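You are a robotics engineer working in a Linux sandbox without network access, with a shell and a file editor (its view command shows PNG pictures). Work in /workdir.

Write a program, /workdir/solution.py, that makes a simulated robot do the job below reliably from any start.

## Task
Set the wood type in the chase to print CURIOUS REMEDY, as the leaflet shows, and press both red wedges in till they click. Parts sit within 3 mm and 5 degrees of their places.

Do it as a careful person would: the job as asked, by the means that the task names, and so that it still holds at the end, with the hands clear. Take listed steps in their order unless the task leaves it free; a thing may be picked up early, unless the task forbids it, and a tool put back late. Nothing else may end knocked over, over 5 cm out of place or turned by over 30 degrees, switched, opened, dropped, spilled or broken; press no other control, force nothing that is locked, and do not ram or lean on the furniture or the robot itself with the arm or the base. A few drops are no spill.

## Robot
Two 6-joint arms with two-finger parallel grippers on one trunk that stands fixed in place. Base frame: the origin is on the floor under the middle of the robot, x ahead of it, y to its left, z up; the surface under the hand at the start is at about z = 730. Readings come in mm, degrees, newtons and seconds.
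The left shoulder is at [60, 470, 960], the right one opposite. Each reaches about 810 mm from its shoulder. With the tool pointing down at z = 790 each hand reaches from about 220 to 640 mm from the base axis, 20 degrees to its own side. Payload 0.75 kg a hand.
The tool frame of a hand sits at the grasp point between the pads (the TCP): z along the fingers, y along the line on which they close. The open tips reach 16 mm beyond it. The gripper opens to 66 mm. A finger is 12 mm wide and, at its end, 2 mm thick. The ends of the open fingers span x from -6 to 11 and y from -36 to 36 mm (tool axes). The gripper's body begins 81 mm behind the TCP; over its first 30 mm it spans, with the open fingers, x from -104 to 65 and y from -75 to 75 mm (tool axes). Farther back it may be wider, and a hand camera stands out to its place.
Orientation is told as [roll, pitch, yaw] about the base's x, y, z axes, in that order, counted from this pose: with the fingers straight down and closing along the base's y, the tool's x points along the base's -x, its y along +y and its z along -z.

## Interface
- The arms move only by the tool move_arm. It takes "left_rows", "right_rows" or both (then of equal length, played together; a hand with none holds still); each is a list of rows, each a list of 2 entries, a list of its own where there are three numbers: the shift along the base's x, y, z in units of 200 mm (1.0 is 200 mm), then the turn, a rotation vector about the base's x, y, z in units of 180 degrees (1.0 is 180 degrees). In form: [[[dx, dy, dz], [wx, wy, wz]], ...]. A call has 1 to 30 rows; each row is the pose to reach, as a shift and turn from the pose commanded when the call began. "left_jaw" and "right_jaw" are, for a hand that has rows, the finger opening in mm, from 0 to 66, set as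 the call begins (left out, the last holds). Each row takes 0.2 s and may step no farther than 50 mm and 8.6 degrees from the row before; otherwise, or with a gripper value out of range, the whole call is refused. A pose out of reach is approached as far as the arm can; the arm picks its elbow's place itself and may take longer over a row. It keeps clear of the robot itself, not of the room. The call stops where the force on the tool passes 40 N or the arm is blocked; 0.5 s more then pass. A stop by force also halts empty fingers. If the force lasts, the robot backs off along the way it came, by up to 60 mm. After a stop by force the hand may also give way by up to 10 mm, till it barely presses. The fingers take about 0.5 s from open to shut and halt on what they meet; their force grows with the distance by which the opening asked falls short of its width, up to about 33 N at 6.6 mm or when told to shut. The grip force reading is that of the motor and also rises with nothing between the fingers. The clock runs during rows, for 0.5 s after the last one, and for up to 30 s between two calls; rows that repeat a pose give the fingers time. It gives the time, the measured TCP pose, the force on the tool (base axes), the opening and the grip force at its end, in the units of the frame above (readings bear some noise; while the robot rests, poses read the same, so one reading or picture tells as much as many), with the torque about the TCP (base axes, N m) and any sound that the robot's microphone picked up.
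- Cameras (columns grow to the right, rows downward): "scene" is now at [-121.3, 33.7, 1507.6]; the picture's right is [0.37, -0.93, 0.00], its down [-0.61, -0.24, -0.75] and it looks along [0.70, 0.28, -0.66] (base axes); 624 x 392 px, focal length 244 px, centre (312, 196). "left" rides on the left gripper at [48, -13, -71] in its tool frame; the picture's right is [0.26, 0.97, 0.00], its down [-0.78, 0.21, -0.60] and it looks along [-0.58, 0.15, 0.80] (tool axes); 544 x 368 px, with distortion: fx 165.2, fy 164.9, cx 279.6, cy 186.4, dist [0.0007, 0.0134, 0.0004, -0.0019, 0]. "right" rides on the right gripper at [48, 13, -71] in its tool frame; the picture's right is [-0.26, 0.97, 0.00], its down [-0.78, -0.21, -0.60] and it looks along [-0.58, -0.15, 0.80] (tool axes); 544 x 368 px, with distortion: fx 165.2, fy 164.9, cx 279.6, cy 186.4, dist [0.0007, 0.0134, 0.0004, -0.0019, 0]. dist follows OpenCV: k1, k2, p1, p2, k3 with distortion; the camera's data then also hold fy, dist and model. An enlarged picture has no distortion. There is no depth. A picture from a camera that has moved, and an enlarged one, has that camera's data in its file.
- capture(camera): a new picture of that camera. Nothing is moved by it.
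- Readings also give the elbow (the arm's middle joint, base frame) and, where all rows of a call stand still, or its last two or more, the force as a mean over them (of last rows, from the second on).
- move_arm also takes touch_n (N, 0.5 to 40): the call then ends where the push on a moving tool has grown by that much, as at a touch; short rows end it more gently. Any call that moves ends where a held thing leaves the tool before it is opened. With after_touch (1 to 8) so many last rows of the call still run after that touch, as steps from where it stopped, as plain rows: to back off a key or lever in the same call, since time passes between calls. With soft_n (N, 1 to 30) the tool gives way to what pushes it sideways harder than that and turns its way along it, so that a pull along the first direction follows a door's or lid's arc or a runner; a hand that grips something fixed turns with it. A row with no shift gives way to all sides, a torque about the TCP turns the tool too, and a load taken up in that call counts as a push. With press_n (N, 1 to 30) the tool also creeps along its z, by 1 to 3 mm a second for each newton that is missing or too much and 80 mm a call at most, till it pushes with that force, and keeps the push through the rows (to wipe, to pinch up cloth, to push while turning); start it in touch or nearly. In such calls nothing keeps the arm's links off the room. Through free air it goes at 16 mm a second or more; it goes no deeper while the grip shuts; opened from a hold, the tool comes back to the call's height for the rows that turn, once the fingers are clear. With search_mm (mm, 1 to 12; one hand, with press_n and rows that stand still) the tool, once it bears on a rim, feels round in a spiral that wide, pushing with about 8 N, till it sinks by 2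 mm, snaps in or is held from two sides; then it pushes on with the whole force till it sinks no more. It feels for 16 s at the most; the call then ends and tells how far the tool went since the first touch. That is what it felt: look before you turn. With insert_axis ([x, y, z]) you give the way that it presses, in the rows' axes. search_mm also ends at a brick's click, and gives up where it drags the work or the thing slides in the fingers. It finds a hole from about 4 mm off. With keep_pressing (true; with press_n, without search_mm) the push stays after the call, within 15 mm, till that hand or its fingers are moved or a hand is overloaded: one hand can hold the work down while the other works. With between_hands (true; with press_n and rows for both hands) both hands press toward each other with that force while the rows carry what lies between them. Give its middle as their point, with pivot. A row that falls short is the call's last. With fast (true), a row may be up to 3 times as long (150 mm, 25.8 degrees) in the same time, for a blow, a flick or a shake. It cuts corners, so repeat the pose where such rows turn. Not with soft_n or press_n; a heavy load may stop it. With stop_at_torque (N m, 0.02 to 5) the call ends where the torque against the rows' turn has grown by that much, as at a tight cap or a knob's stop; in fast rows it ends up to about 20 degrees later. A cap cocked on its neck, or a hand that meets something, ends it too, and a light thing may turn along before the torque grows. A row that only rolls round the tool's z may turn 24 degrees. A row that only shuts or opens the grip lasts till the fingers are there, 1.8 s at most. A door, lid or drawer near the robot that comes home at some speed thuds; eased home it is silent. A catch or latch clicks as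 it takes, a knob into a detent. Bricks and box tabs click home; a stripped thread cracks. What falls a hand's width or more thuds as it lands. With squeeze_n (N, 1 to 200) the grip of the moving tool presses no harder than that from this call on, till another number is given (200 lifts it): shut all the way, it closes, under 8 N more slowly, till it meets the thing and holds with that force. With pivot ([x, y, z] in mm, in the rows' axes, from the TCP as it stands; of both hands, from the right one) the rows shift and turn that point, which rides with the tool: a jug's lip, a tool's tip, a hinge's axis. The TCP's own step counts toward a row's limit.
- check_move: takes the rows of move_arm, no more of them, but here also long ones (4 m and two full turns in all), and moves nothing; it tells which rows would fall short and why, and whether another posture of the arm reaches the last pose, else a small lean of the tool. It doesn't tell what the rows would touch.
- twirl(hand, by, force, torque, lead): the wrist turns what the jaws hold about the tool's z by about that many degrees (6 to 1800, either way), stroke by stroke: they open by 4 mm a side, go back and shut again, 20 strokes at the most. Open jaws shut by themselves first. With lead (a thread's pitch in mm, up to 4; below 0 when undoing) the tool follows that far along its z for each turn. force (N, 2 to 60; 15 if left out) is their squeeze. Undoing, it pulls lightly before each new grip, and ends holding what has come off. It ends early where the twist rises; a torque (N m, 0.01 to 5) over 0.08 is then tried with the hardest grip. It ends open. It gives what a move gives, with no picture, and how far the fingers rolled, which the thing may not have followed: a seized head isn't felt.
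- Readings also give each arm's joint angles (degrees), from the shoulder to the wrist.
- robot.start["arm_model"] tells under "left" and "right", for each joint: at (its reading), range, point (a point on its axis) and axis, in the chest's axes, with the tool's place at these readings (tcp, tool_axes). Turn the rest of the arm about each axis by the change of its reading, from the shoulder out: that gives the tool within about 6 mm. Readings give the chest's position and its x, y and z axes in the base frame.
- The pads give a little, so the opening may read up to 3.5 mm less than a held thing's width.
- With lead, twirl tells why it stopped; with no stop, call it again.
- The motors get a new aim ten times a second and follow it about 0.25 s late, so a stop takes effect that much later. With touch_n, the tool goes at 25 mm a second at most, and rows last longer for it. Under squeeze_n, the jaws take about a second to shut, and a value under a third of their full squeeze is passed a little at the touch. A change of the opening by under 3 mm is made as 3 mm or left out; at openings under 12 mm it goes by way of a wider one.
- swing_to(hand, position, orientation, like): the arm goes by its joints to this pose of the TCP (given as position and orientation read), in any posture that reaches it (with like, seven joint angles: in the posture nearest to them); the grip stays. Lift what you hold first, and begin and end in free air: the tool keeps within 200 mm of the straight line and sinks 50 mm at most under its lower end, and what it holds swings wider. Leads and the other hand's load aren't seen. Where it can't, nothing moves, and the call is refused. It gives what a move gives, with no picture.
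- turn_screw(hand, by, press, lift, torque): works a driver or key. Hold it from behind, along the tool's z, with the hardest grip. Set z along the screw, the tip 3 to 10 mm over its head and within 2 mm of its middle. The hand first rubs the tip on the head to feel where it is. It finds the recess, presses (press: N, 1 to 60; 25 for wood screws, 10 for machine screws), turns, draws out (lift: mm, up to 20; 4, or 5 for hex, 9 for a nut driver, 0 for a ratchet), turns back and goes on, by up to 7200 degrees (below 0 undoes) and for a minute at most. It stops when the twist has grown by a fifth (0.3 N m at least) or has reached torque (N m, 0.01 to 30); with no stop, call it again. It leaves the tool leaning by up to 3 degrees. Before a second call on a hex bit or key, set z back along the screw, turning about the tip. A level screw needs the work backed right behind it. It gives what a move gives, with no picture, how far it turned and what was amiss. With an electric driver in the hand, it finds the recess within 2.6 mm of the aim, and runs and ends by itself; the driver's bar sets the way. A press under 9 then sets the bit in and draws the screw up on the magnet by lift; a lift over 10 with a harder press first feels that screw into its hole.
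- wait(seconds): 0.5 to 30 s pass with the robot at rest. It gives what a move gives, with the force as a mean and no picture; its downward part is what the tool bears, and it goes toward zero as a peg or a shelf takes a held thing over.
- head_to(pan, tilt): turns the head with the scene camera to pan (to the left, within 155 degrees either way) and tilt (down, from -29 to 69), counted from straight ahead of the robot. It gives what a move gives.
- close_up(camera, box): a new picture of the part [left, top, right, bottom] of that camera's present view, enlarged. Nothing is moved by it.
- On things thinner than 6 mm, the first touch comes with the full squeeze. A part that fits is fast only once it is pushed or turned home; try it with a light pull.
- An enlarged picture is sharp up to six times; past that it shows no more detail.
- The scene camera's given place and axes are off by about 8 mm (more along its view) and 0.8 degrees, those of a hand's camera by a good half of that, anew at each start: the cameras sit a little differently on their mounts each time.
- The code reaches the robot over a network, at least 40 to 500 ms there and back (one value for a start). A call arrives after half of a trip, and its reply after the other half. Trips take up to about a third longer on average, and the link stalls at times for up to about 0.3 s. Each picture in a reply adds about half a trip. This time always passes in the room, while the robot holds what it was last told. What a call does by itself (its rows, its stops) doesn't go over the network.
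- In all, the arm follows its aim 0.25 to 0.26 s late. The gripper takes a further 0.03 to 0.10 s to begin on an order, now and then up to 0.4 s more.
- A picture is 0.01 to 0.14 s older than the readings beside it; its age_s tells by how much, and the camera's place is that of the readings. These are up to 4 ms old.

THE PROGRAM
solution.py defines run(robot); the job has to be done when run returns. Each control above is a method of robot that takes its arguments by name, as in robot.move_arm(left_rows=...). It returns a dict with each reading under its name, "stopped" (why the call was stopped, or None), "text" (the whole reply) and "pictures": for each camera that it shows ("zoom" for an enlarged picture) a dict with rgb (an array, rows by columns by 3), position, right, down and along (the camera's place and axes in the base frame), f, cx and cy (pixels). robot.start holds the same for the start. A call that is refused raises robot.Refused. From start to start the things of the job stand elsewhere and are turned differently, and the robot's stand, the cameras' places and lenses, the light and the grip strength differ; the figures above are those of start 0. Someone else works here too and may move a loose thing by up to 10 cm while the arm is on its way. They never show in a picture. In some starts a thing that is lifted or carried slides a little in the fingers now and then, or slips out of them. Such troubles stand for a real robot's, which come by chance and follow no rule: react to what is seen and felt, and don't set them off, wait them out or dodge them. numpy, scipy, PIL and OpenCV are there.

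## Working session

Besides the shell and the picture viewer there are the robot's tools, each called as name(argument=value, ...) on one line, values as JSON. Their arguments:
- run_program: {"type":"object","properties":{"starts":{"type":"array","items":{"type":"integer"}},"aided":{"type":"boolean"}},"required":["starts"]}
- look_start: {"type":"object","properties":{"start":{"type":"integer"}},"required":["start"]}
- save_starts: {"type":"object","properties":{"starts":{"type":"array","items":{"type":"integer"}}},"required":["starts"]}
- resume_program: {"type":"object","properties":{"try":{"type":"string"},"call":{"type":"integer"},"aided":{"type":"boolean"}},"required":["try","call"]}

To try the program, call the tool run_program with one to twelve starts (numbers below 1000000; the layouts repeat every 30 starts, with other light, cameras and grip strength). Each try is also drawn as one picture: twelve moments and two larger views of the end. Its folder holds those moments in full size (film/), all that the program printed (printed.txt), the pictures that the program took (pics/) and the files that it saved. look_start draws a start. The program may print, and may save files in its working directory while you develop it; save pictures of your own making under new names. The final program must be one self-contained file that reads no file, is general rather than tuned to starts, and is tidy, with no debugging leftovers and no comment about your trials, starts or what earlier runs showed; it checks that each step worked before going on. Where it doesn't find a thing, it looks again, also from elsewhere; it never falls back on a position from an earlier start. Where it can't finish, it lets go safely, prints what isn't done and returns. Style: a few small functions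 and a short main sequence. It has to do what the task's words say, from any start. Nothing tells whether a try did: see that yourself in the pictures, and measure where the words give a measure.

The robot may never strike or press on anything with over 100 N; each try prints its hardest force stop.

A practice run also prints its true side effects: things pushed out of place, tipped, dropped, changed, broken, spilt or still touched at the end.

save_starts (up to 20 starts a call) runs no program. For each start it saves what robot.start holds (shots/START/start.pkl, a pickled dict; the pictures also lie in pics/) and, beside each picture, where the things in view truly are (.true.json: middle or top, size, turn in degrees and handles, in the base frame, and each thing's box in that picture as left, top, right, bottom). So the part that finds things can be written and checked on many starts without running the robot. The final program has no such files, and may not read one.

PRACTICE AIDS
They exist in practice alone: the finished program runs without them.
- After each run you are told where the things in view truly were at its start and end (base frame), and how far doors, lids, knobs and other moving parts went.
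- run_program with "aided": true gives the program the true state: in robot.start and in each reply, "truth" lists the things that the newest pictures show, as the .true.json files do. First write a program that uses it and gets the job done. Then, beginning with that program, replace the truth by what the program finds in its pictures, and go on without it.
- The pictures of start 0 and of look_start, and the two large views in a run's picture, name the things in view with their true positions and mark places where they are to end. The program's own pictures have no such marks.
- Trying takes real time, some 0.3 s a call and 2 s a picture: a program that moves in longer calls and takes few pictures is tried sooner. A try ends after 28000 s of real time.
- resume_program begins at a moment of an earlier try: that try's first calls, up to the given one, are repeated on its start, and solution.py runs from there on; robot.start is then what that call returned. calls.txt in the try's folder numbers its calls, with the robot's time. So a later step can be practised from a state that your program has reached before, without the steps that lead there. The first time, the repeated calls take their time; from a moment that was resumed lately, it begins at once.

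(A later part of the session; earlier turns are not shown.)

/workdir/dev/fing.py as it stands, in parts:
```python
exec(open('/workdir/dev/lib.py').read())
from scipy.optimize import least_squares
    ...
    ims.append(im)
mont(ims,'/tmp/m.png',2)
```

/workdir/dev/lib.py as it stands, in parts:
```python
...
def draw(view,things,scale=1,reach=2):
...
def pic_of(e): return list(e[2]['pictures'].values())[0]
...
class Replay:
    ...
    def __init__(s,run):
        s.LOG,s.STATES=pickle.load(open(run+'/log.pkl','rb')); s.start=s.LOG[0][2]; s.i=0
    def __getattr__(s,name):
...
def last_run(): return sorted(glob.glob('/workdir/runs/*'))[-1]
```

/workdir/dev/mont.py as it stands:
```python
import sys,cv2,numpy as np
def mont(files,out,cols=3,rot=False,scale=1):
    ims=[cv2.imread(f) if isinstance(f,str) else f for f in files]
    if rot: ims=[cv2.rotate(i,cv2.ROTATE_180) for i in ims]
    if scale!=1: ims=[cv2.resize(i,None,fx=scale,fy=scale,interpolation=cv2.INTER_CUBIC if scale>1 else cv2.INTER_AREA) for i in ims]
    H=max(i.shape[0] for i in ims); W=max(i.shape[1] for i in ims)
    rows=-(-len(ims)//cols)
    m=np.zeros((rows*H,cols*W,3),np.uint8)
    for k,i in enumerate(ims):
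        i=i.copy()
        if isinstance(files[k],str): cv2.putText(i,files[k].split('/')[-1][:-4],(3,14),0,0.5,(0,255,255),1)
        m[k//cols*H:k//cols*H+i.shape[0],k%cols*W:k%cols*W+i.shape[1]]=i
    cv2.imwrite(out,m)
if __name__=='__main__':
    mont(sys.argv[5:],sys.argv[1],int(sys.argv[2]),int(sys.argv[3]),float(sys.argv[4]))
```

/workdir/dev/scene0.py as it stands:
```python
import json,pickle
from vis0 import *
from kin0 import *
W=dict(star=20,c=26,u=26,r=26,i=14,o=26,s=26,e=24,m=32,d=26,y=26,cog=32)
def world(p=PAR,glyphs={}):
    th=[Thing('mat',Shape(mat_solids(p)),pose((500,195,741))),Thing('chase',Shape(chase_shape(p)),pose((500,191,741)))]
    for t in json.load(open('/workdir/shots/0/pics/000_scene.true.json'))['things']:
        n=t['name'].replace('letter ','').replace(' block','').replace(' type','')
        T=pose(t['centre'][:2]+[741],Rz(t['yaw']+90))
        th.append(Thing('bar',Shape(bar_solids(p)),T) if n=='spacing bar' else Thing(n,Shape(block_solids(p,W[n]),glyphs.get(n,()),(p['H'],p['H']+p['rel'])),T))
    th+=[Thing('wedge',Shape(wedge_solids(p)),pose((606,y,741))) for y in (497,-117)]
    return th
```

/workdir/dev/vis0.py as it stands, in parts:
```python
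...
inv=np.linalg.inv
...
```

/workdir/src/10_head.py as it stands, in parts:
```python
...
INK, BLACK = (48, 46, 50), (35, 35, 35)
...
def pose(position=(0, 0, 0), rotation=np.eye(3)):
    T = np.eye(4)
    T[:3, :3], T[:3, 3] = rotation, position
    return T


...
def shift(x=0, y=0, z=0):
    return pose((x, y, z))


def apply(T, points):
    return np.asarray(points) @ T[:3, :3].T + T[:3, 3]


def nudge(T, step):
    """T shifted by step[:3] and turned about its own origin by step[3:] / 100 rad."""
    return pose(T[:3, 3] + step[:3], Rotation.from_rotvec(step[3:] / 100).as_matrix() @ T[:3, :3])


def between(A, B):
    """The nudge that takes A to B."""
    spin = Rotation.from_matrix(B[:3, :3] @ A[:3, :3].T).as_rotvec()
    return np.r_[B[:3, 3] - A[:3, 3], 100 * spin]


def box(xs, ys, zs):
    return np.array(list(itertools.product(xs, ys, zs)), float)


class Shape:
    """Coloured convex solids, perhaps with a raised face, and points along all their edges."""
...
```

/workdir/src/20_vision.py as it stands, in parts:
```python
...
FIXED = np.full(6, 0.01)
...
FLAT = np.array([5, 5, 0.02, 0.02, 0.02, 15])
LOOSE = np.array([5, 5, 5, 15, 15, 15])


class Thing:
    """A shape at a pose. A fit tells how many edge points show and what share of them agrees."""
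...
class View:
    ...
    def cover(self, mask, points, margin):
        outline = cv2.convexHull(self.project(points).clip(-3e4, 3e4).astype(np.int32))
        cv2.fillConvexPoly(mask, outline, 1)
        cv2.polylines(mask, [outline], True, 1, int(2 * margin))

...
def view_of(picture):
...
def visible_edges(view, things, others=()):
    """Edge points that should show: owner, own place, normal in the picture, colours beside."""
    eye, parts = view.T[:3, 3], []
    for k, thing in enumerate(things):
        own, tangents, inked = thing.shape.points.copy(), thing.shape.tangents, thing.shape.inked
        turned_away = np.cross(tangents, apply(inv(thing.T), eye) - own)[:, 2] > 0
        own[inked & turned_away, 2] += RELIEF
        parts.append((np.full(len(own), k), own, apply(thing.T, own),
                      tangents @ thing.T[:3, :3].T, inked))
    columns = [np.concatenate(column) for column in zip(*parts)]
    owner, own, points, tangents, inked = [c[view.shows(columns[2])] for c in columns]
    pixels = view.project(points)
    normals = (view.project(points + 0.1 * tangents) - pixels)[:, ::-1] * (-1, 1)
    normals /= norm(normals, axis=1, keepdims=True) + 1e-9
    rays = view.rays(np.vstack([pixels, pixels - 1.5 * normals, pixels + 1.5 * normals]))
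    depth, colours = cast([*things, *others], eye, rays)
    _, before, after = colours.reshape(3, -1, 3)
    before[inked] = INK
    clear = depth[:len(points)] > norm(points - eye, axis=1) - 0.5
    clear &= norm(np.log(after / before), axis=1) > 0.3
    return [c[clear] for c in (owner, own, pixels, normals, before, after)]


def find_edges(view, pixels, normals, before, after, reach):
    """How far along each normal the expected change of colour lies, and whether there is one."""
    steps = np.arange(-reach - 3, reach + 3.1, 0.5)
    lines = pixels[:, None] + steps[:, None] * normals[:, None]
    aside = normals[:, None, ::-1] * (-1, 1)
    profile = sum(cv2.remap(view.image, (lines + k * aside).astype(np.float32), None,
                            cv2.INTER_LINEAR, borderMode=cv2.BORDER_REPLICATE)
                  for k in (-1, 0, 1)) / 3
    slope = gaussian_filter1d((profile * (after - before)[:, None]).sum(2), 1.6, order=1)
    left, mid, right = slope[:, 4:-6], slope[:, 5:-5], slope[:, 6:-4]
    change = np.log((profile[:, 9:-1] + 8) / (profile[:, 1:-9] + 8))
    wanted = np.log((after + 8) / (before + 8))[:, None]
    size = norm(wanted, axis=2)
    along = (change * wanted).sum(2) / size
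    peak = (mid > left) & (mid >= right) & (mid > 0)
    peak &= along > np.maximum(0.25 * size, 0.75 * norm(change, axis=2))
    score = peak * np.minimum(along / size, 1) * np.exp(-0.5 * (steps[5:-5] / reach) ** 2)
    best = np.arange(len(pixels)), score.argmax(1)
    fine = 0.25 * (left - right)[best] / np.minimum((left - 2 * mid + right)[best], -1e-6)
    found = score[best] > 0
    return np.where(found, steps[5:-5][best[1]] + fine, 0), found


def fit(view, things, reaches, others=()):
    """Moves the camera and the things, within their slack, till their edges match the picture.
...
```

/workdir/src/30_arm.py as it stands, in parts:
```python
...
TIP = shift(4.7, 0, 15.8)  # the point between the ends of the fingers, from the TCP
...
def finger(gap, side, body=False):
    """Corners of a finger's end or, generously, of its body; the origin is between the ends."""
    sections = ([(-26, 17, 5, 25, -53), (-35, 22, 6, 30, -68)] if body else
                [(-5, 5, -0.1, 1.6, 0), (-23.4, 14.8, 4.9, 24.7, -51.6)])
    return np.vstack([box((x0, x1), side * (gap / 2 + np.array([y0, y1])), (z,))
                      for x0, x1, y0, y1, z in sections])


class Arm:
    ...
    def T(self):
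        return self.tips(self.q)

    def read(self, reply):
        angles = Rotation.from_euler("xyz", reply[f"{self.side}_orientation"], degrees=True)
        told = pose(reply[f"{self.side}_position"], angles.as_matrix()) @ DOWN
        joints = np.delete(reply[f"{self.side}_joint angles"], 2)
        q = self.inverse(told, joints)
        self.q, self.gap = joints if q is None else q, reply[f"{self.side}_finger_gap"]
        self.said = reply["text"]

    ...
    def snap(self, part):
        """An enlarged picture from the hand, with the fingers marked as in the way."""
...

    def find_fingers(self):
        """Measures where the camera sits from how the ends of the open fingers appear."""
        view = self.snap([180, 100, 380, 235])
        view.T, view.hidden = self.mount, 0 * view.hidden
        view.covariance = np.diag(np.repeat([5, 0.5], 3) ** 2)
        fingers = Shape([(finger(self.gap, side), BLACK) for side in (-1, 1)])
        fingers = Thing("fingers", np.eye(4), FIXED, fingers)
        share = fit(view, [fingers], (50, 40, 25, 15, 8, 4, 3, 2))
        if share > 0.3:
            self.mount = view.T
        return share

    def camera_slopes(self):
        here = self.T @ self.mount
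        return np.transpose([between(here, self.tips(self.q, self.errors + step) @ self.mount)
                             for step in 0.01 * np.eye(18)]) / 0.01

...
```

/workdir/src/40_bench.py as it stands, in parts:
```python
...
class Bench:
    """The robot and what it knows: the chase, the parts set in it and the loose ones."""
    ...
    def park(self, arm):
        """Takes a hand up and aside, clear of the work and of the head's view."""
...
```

```bash
cd /workdir && wc -l src/*.py && cat > dev/show.py <<'E'
exec(open('/workdir/dev/lib.py').read())
# usage: show.py run idx...   overlays of the fitted state on hand pictures
run=sys.argv[1] if '/' in sys.argv[1] else last_run()
LOG,STATES=pickle.load(open(run+'/log.pkl','rb')); ims=[]
S={s[0]:s for s in STATES if s[1]!='end'}
for a in sys.argv[2:]:
    raw=a.endswith('r'); i=int(a.rstrip('r')); v=view_of(pic_of(LOG[i]))
    if i in S and not raw:
        _,side,things,arms=S[i]; q,err,mount,gap,T=arms[side=='right']; v.T=T@mount
        for s,body in itertools.product((-1,1),(False,True)): v.cover(v.hidden,apply(T,finger(gap,s,body)),3)
        im=draw(v,[Thing(n,T) for n,T,*_ in things]); print(i,[(n,int(sh),round(float(ag),2)) for n,T,sh,ag,_ in things if sh>15],err)
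    else: im=v.image.astype('u1')[:,:,::-1].copy()
    cv2.putText(im,a,(3,14),0,.5,(0,255,255),1); ims.append(im)
mont(ims,'/tmp/m.png',min(len(ims),3 if len(ims)>4 else 2))
E
python3 dev/show.py . 17 28 41 48; python3 - <<'E'
exec(open('/workdir/dev/lib.py').read())
LOG,ST=pickle.load(open(last_run()+'/log.pkl','rb'))
print(LOG[17][2].get('truth')[:2]); print(LOG[39][2].keys())
E
```

```text
  163 src/10_head.py
  250 src/20_vision.py
  207 src/30_arm.py
  134 src/40_bench.py
  101 src/50_plan.py
  156 src/60_job.py
   32 src/90_dev.py
 1043 total
17 [('chase', 91, 0.97), ('bar', 171, 0.43), ('M', 127, 0.39)] [-14.93   6.16  -4.07  -1.42   0.05   0.84  -1.47  -0.57  -0.46   2.55  -1.26   0.9    0.07  -0.15   0.02  -0.25  -0.44  -0.13]
28 [('chase', 55, 0.98), ('bar', 126, 0.49)] [-19.19   5.89   5.57   0.1    1.13   0.93  -1.5    0.33  -1.88   3.54  -1.71   0.48   0.59   0.12  -0.81   0.22   0.04  -0.08]
41 [('chase', 164, 0.79), ('bar', 64, 0.7)] [-19.04   8.94  10.65  -0.43   1.61   0.74  -1.3    0.91  -2.46   3.01  -1.92   0.76   0.6    0.09  -0.77   0.19  -0.27  -0.11]
48 [('chase', 199, 0.9), ('bar', 126, 0.3)] [-18.53  10.82   8.04  -0.46   1.47   0.66  -1.17   0.55  -1.95   3.15  -2.35   0.82   0.44   0.42  -1.28   0.51  -0.01  -0.13]
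[{'name': 'spacing bar', 'centre': [625.0, 195.0, 747.0], 'size': [220.0, 20.0, 12.0], 'yaw': -89.0, 'tilt': 0, 'foot_top_z': [741.0, 753.0]}, {'name': 'star type block', 'centre': [606.0, 365.0, 753.0], 'size': [20.0, 36.0, 23.0], 'yaw': 85.0, 'tilt': 0, 'foot_top_z': [741.0, 764.0]}]
dict_keys(['stopped', 'text', 'time_s', 'left_position', 'left_orientation', 'left_wrist_force', 'left_wrist_torque', 'left_finger_gap', 'left_grasp_force', 'left_joint angles', 'left_elbow', 'right_position', 'right_orientation', 'right_wrist_force', 'right_wrist_torque', 'right_finger_gap', 'right_grasp_force', 'right_joint angles', 'right_elbow', "left joints allow a turn about the tool's z of", 'chest position', 'chest axes', 'head pan, tilt', 'truth', 'pictures'])
```

View /tmp/m.png

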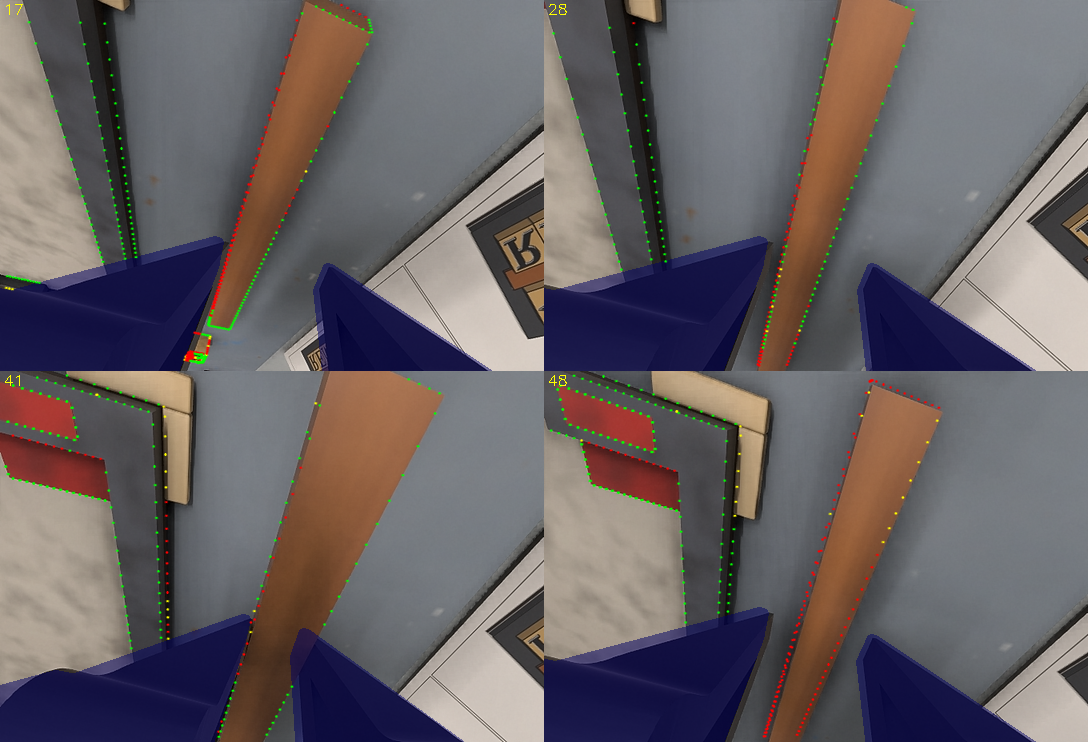

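```bash
cd /workdir && cat > /tmp/t5.py <<'E'
exec(open('/workdir/dev/lib.py').read())
R=Replay(last_run()); b=Bench(R); ims=[]
for a in b.arms:
    b.park(a); print(a.find_fingers(),a.mount[:3,3]+TIP[:3,3]-a.told_mount[:3,3],between(inv(TIP)@a.told_mount,a.mount))
    v=view_of(pic_of(R.LOG[R.i])); v.T=a.mount
    ims.append(draw(v,[Thing('f',np.eye(4),FIXED,Shape([(finger(a.gap, side), BLACK) for side in (-1, 1)]))]))
mont(ims,'/tmp/m.png',2)
E
python3 /tmp/t5.py
```

```text
0.5529411764705883 [ 2.56 -0.06  3.87] [ 2.56 -0.06  3.87  0.08 -0.09  0.09]
0.8625 [-0.09 -3.76  5.39] [-0.09 -3.76  5.39 -0.01  0.07  0.14]
```

View /tmp/m.png

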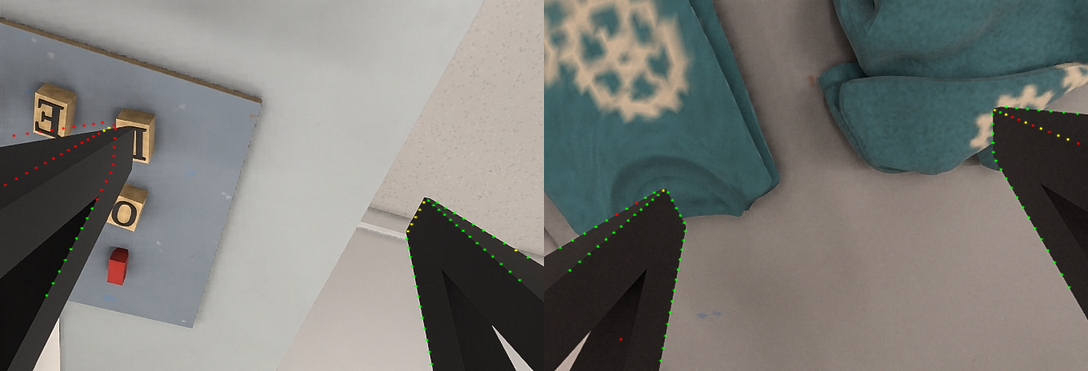

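```bash
cd /workdir/src && python3 - <<'E'
s=open('20_vision.py').read()
s=s.replace('''    clear &= norm(np.log(after / before), axis=1) > 0.3
''','''    clear &= (norm(np.log(after / before), axis=1) > 0.3) & (norm(after - before, axis=1) > 25)
''')
s=s.replace('''    slope = gaussian_filter1d((profile * (after - before)[:, None]).sum(2), 1.6, order=1)
''','''    contrast = (after - before) @ HUE_FIRST @ HUE_FIRST
    slope = gaussian_filter1d((profile * contrast[:, None]).sum(2), 1.6, order=1)
''')
s=s.replace('''    change = np.log((profile[:, 9:-1] + 8) / (profile[:, 1:-9] + 8))
    wanted = np.log((after + 8) / (before + 8))[:, None]
''','''    change = np.log((profile[:, 9:-1] + 8) / (profile[:, 1:-9] + 8)) @ HUE_FIRST
    wanted = np.log((after + 8) / (before + 8))[:, None] @ HUE_FIRST
''')
s=s.replace('''LOOSE = np.array([5, 5, 5, 15, 15, 15])
''','''LOOSE = np.array([5, 5, 5, 15, 15, 15])
HUE_FIRST = np.eye(3) - 0.65 / 3  # plays down brightness, which shadows change
''')
s=s.replace('''    for k, thing in enumerate(things):
        thing.shown = (owner == k).sum()
        thing.agrees = agree[owner == k].sum() / max(thing.shown, 1)
    return agree.mean()
''','''    outline = np.ptp(after / before, axis=1) > 0.001  # not just a change of shade
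    for k, thing in enumerate(things):
        thing.shown = (outline & (owner == k)).sum()
        thing.agrees = (agree & outline & (owner == k)).sum() / max(thing.shown, 1)
    return (agree & outline).sum() / max(outline.sum(), 1)
''')
open('20_vision.py','w').write(s)
s=open('30_arm.py').read()
i=s.index('    def find_fingers('); j=s.index('    def camera_slopes(')
s=s[:i]+'''    def find_fingers(self):
        """Measures where the camera sits from how the ends of the open fingers appear."""
        view = self.snap([170, 100, 390, 249])
        view.hidden[:], view.covariance = 0, np.diag(np.repeat([5, 0.5], 3) ** 2)
        fingers = Shape([(finger(self.gap, side), BLACK) for side in (-1, 1)])
        fits = []
        for offset in [(0, 0, 0), *box((-4, 4), (-4, 4), (-4, 4))]:
            view.T = shift(*offset) @ self.mount
            share = fit(view, [Thing("fingers", np.eye(4), FIXED, fingers)], (40, 25, 15, 8, 4, 2))
            fits.append((share, view.T))
        share, mount = max(fits, key=lambda pair: pair[0])
        if share > 0.7:
            self.mount = mount
        return share

'''+s[j:]
open('30_arm.py','w').write(s)
E
cd .. && python3 /tmp/t5.py && cat > dev/evalfit.py <<'E'
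exec(open('/workdir/dev/lib.py').read())
import scene0
L=pickle.load(open('/workdir/runs/006_start0/log.pkl','rb')); p,th,VT=pickle.load(open('/workdir/dev/bundle.pkl','rb'))
from collections import defaultdict
rng=np.random.default_rng(0)
for hue in (0,.5,.65,.8):
    HUE_FIRST=np.eye(3)-hue/3; A=defaultdict(list); D=defaultdict(list); conv=[]
    for i in VT:
        if L[i][0]!='close_up' or i in(5,80,81): continue
        v=view_of(pic_of(L[i])); v.T=VT[i][0]; head=L[i][1]['camera']=='scene'
        if not head:
            m=inv(TIP)@pose((53,-15 if i<70 else 9,-73 if i<70 else -66),np.array([[.26*(1 if i<70 else -1),.97,0],[-.78,.21*(1 if i<70 else -1),-.6],[-.58,.15*(1 if i<70 else -1),.8]]).T)
            for s,body in itertools.product((-1,1),(False,True)): v.cover(v.hidden,apply(v.T@inv(m),finger(66,s,body)),8)
        things=[Thing(t.name.upper() if len(t.name)==1 else t.name,t.T) for t in th[1:]]; T0=[t.T for t in things]
        fit(v,things,(3,2,2))
        for t,T in zip(things,T0):
            k=('h ' if head else '')+('block' if t.shape.loops else t.name)
            if t.shown>40: A[k].append(t.agrees); D[k].append(norm(between(T,t.T)[:2]))
        if not head:
            for k in range(3):
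                v.T=nudge(VT[i][0],rng.normal(size=6)*[3,3,3,3,3,3]); v.covariance=np.diag([9.]*6)
                for t,T in zip(things,T0): t.T=T
                fit(v,things,(24,17,12,8,5,3,2,2)); conv.append(norm(between(v.T,VT[i][0]))<2.5)
    print(hue,' '.join('%s %.2f/%.2f/%.2f;'%(k,np.min(A[k]),np.median(A[k]),np.median(D[k])) for k in sorted(A)),np.mean(conv))
E
python3 dev/evalfit.py
```

```text
0.9333333333333333 [ 5.06 -2.7  -1.87] [ 5.06 -2.7  -1.87  0.07  0.04  0.07]
0.8333333333333334 [-0.06 -3.79  5.39] [-0.06 -3.79  5.39 -0.02  0.02  0.09]
0 bar 1.00/1.00/0.24; block 0.32/0.74/0.11; chase 0.21/0.75/0.08; h bar 0.69/0.85/0.41; h block 0.57/0.85/0.44; h chase 0.42/0.71/0.46; h wedge 0.74/0.80/0.49; wedge 0.73/0.76/0.11; 0.6206896551724138
0.5 bar 0.98/0.99/0.24; block 0.36/0.71/0.09; chase 0.20/0.75/0.08; h bar 0.75/0.88/0.40; h block 0.62/0.88/0.42; h chase 0.38/0.72/0.46; h wedge 0.75/0.85/0.49; wedge 0.73/0.94/0.14; 0.7471264367816092
0.65 bar 0.93/0.97/0.23; block 0.42/0.75/0.09; chase 0.20/0.74/0.08; h bar 0.89/0.91/0.40; h block 0.77/0.91/0.42; h chase 0.37/0.70/0.46; h wedge 0.75/0.86/0.48; wedge 0.73/0.92/0.09; 0.7011494252873564
0.8 bar 0.53/0.77/0.24; block 0.28/0.73/0.11; chase 0.21/0.69/0.08; h bar 0.93/0.96/0.41; h block 0.84/0.90/0.39; h chase 0.34/0.67/0.49; h wedge 0.90/0.92/0.49; wedge 0.73/0.93/0.11; 0.4827586206896552
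```

```bash
cd /workdir && cat > /tmp/t6.py <<'E'
exec(open('/workdir/dev/lib.py').read())
import scene0
L=pickle.load(open('/workdir/runs/006_start0/log.pkl','rb')); p,th,VT=pickle.load(open('/workdir/dev/bundle.pkl','rb'))
ims=[]
for i in (14,53,62,66):
        v=view_of(pic_of(L[i])); v.T=VT[i][0]
        m=inv(TIP)@pose((53,-15 if i<70 else 9,-73 if i<70 else -66),np.array([[.26*(1 if i<70 else -1),.97,0],[-.78,.21*(1 if i<70 else -1),-.6],[-.58,.15*(1 if i<70 else -1),.8]]).T)
        for s,body in itertools.product((-1,1),(False,True)): v.cover(v.hidden,apply(v.T@inv(m),finger(66,s,body)),8)
        things=[Thing(t.name.upper() if len(t.name)==1 else t.name,t.T) for t in th[1:]]
        fit(v,things,(3,2,2)); print([(t.name,t.shown,round(t.agrees,2)) for t in things if t.shown>30]); ims.append(draw(v,things,1.4))
mont(ims,'/tmp/m.png',2)
E
python3 /tmp/t6.py | sed 's/np.[a-z0-9]*//g'
```

```text
[('U', (70), (0.69)), ('E', (163), (0.77)), ('D', (63), (0.63))]
[('chase', (144), (0.55)), ('C', (166), (0.78))]
[('chase', (387), (0.86)), ('cog', (54), (0.48))]
[('C', (181), (0.75)), ('R', (164), (0.79)), ('M', (227), (0.79))]
```

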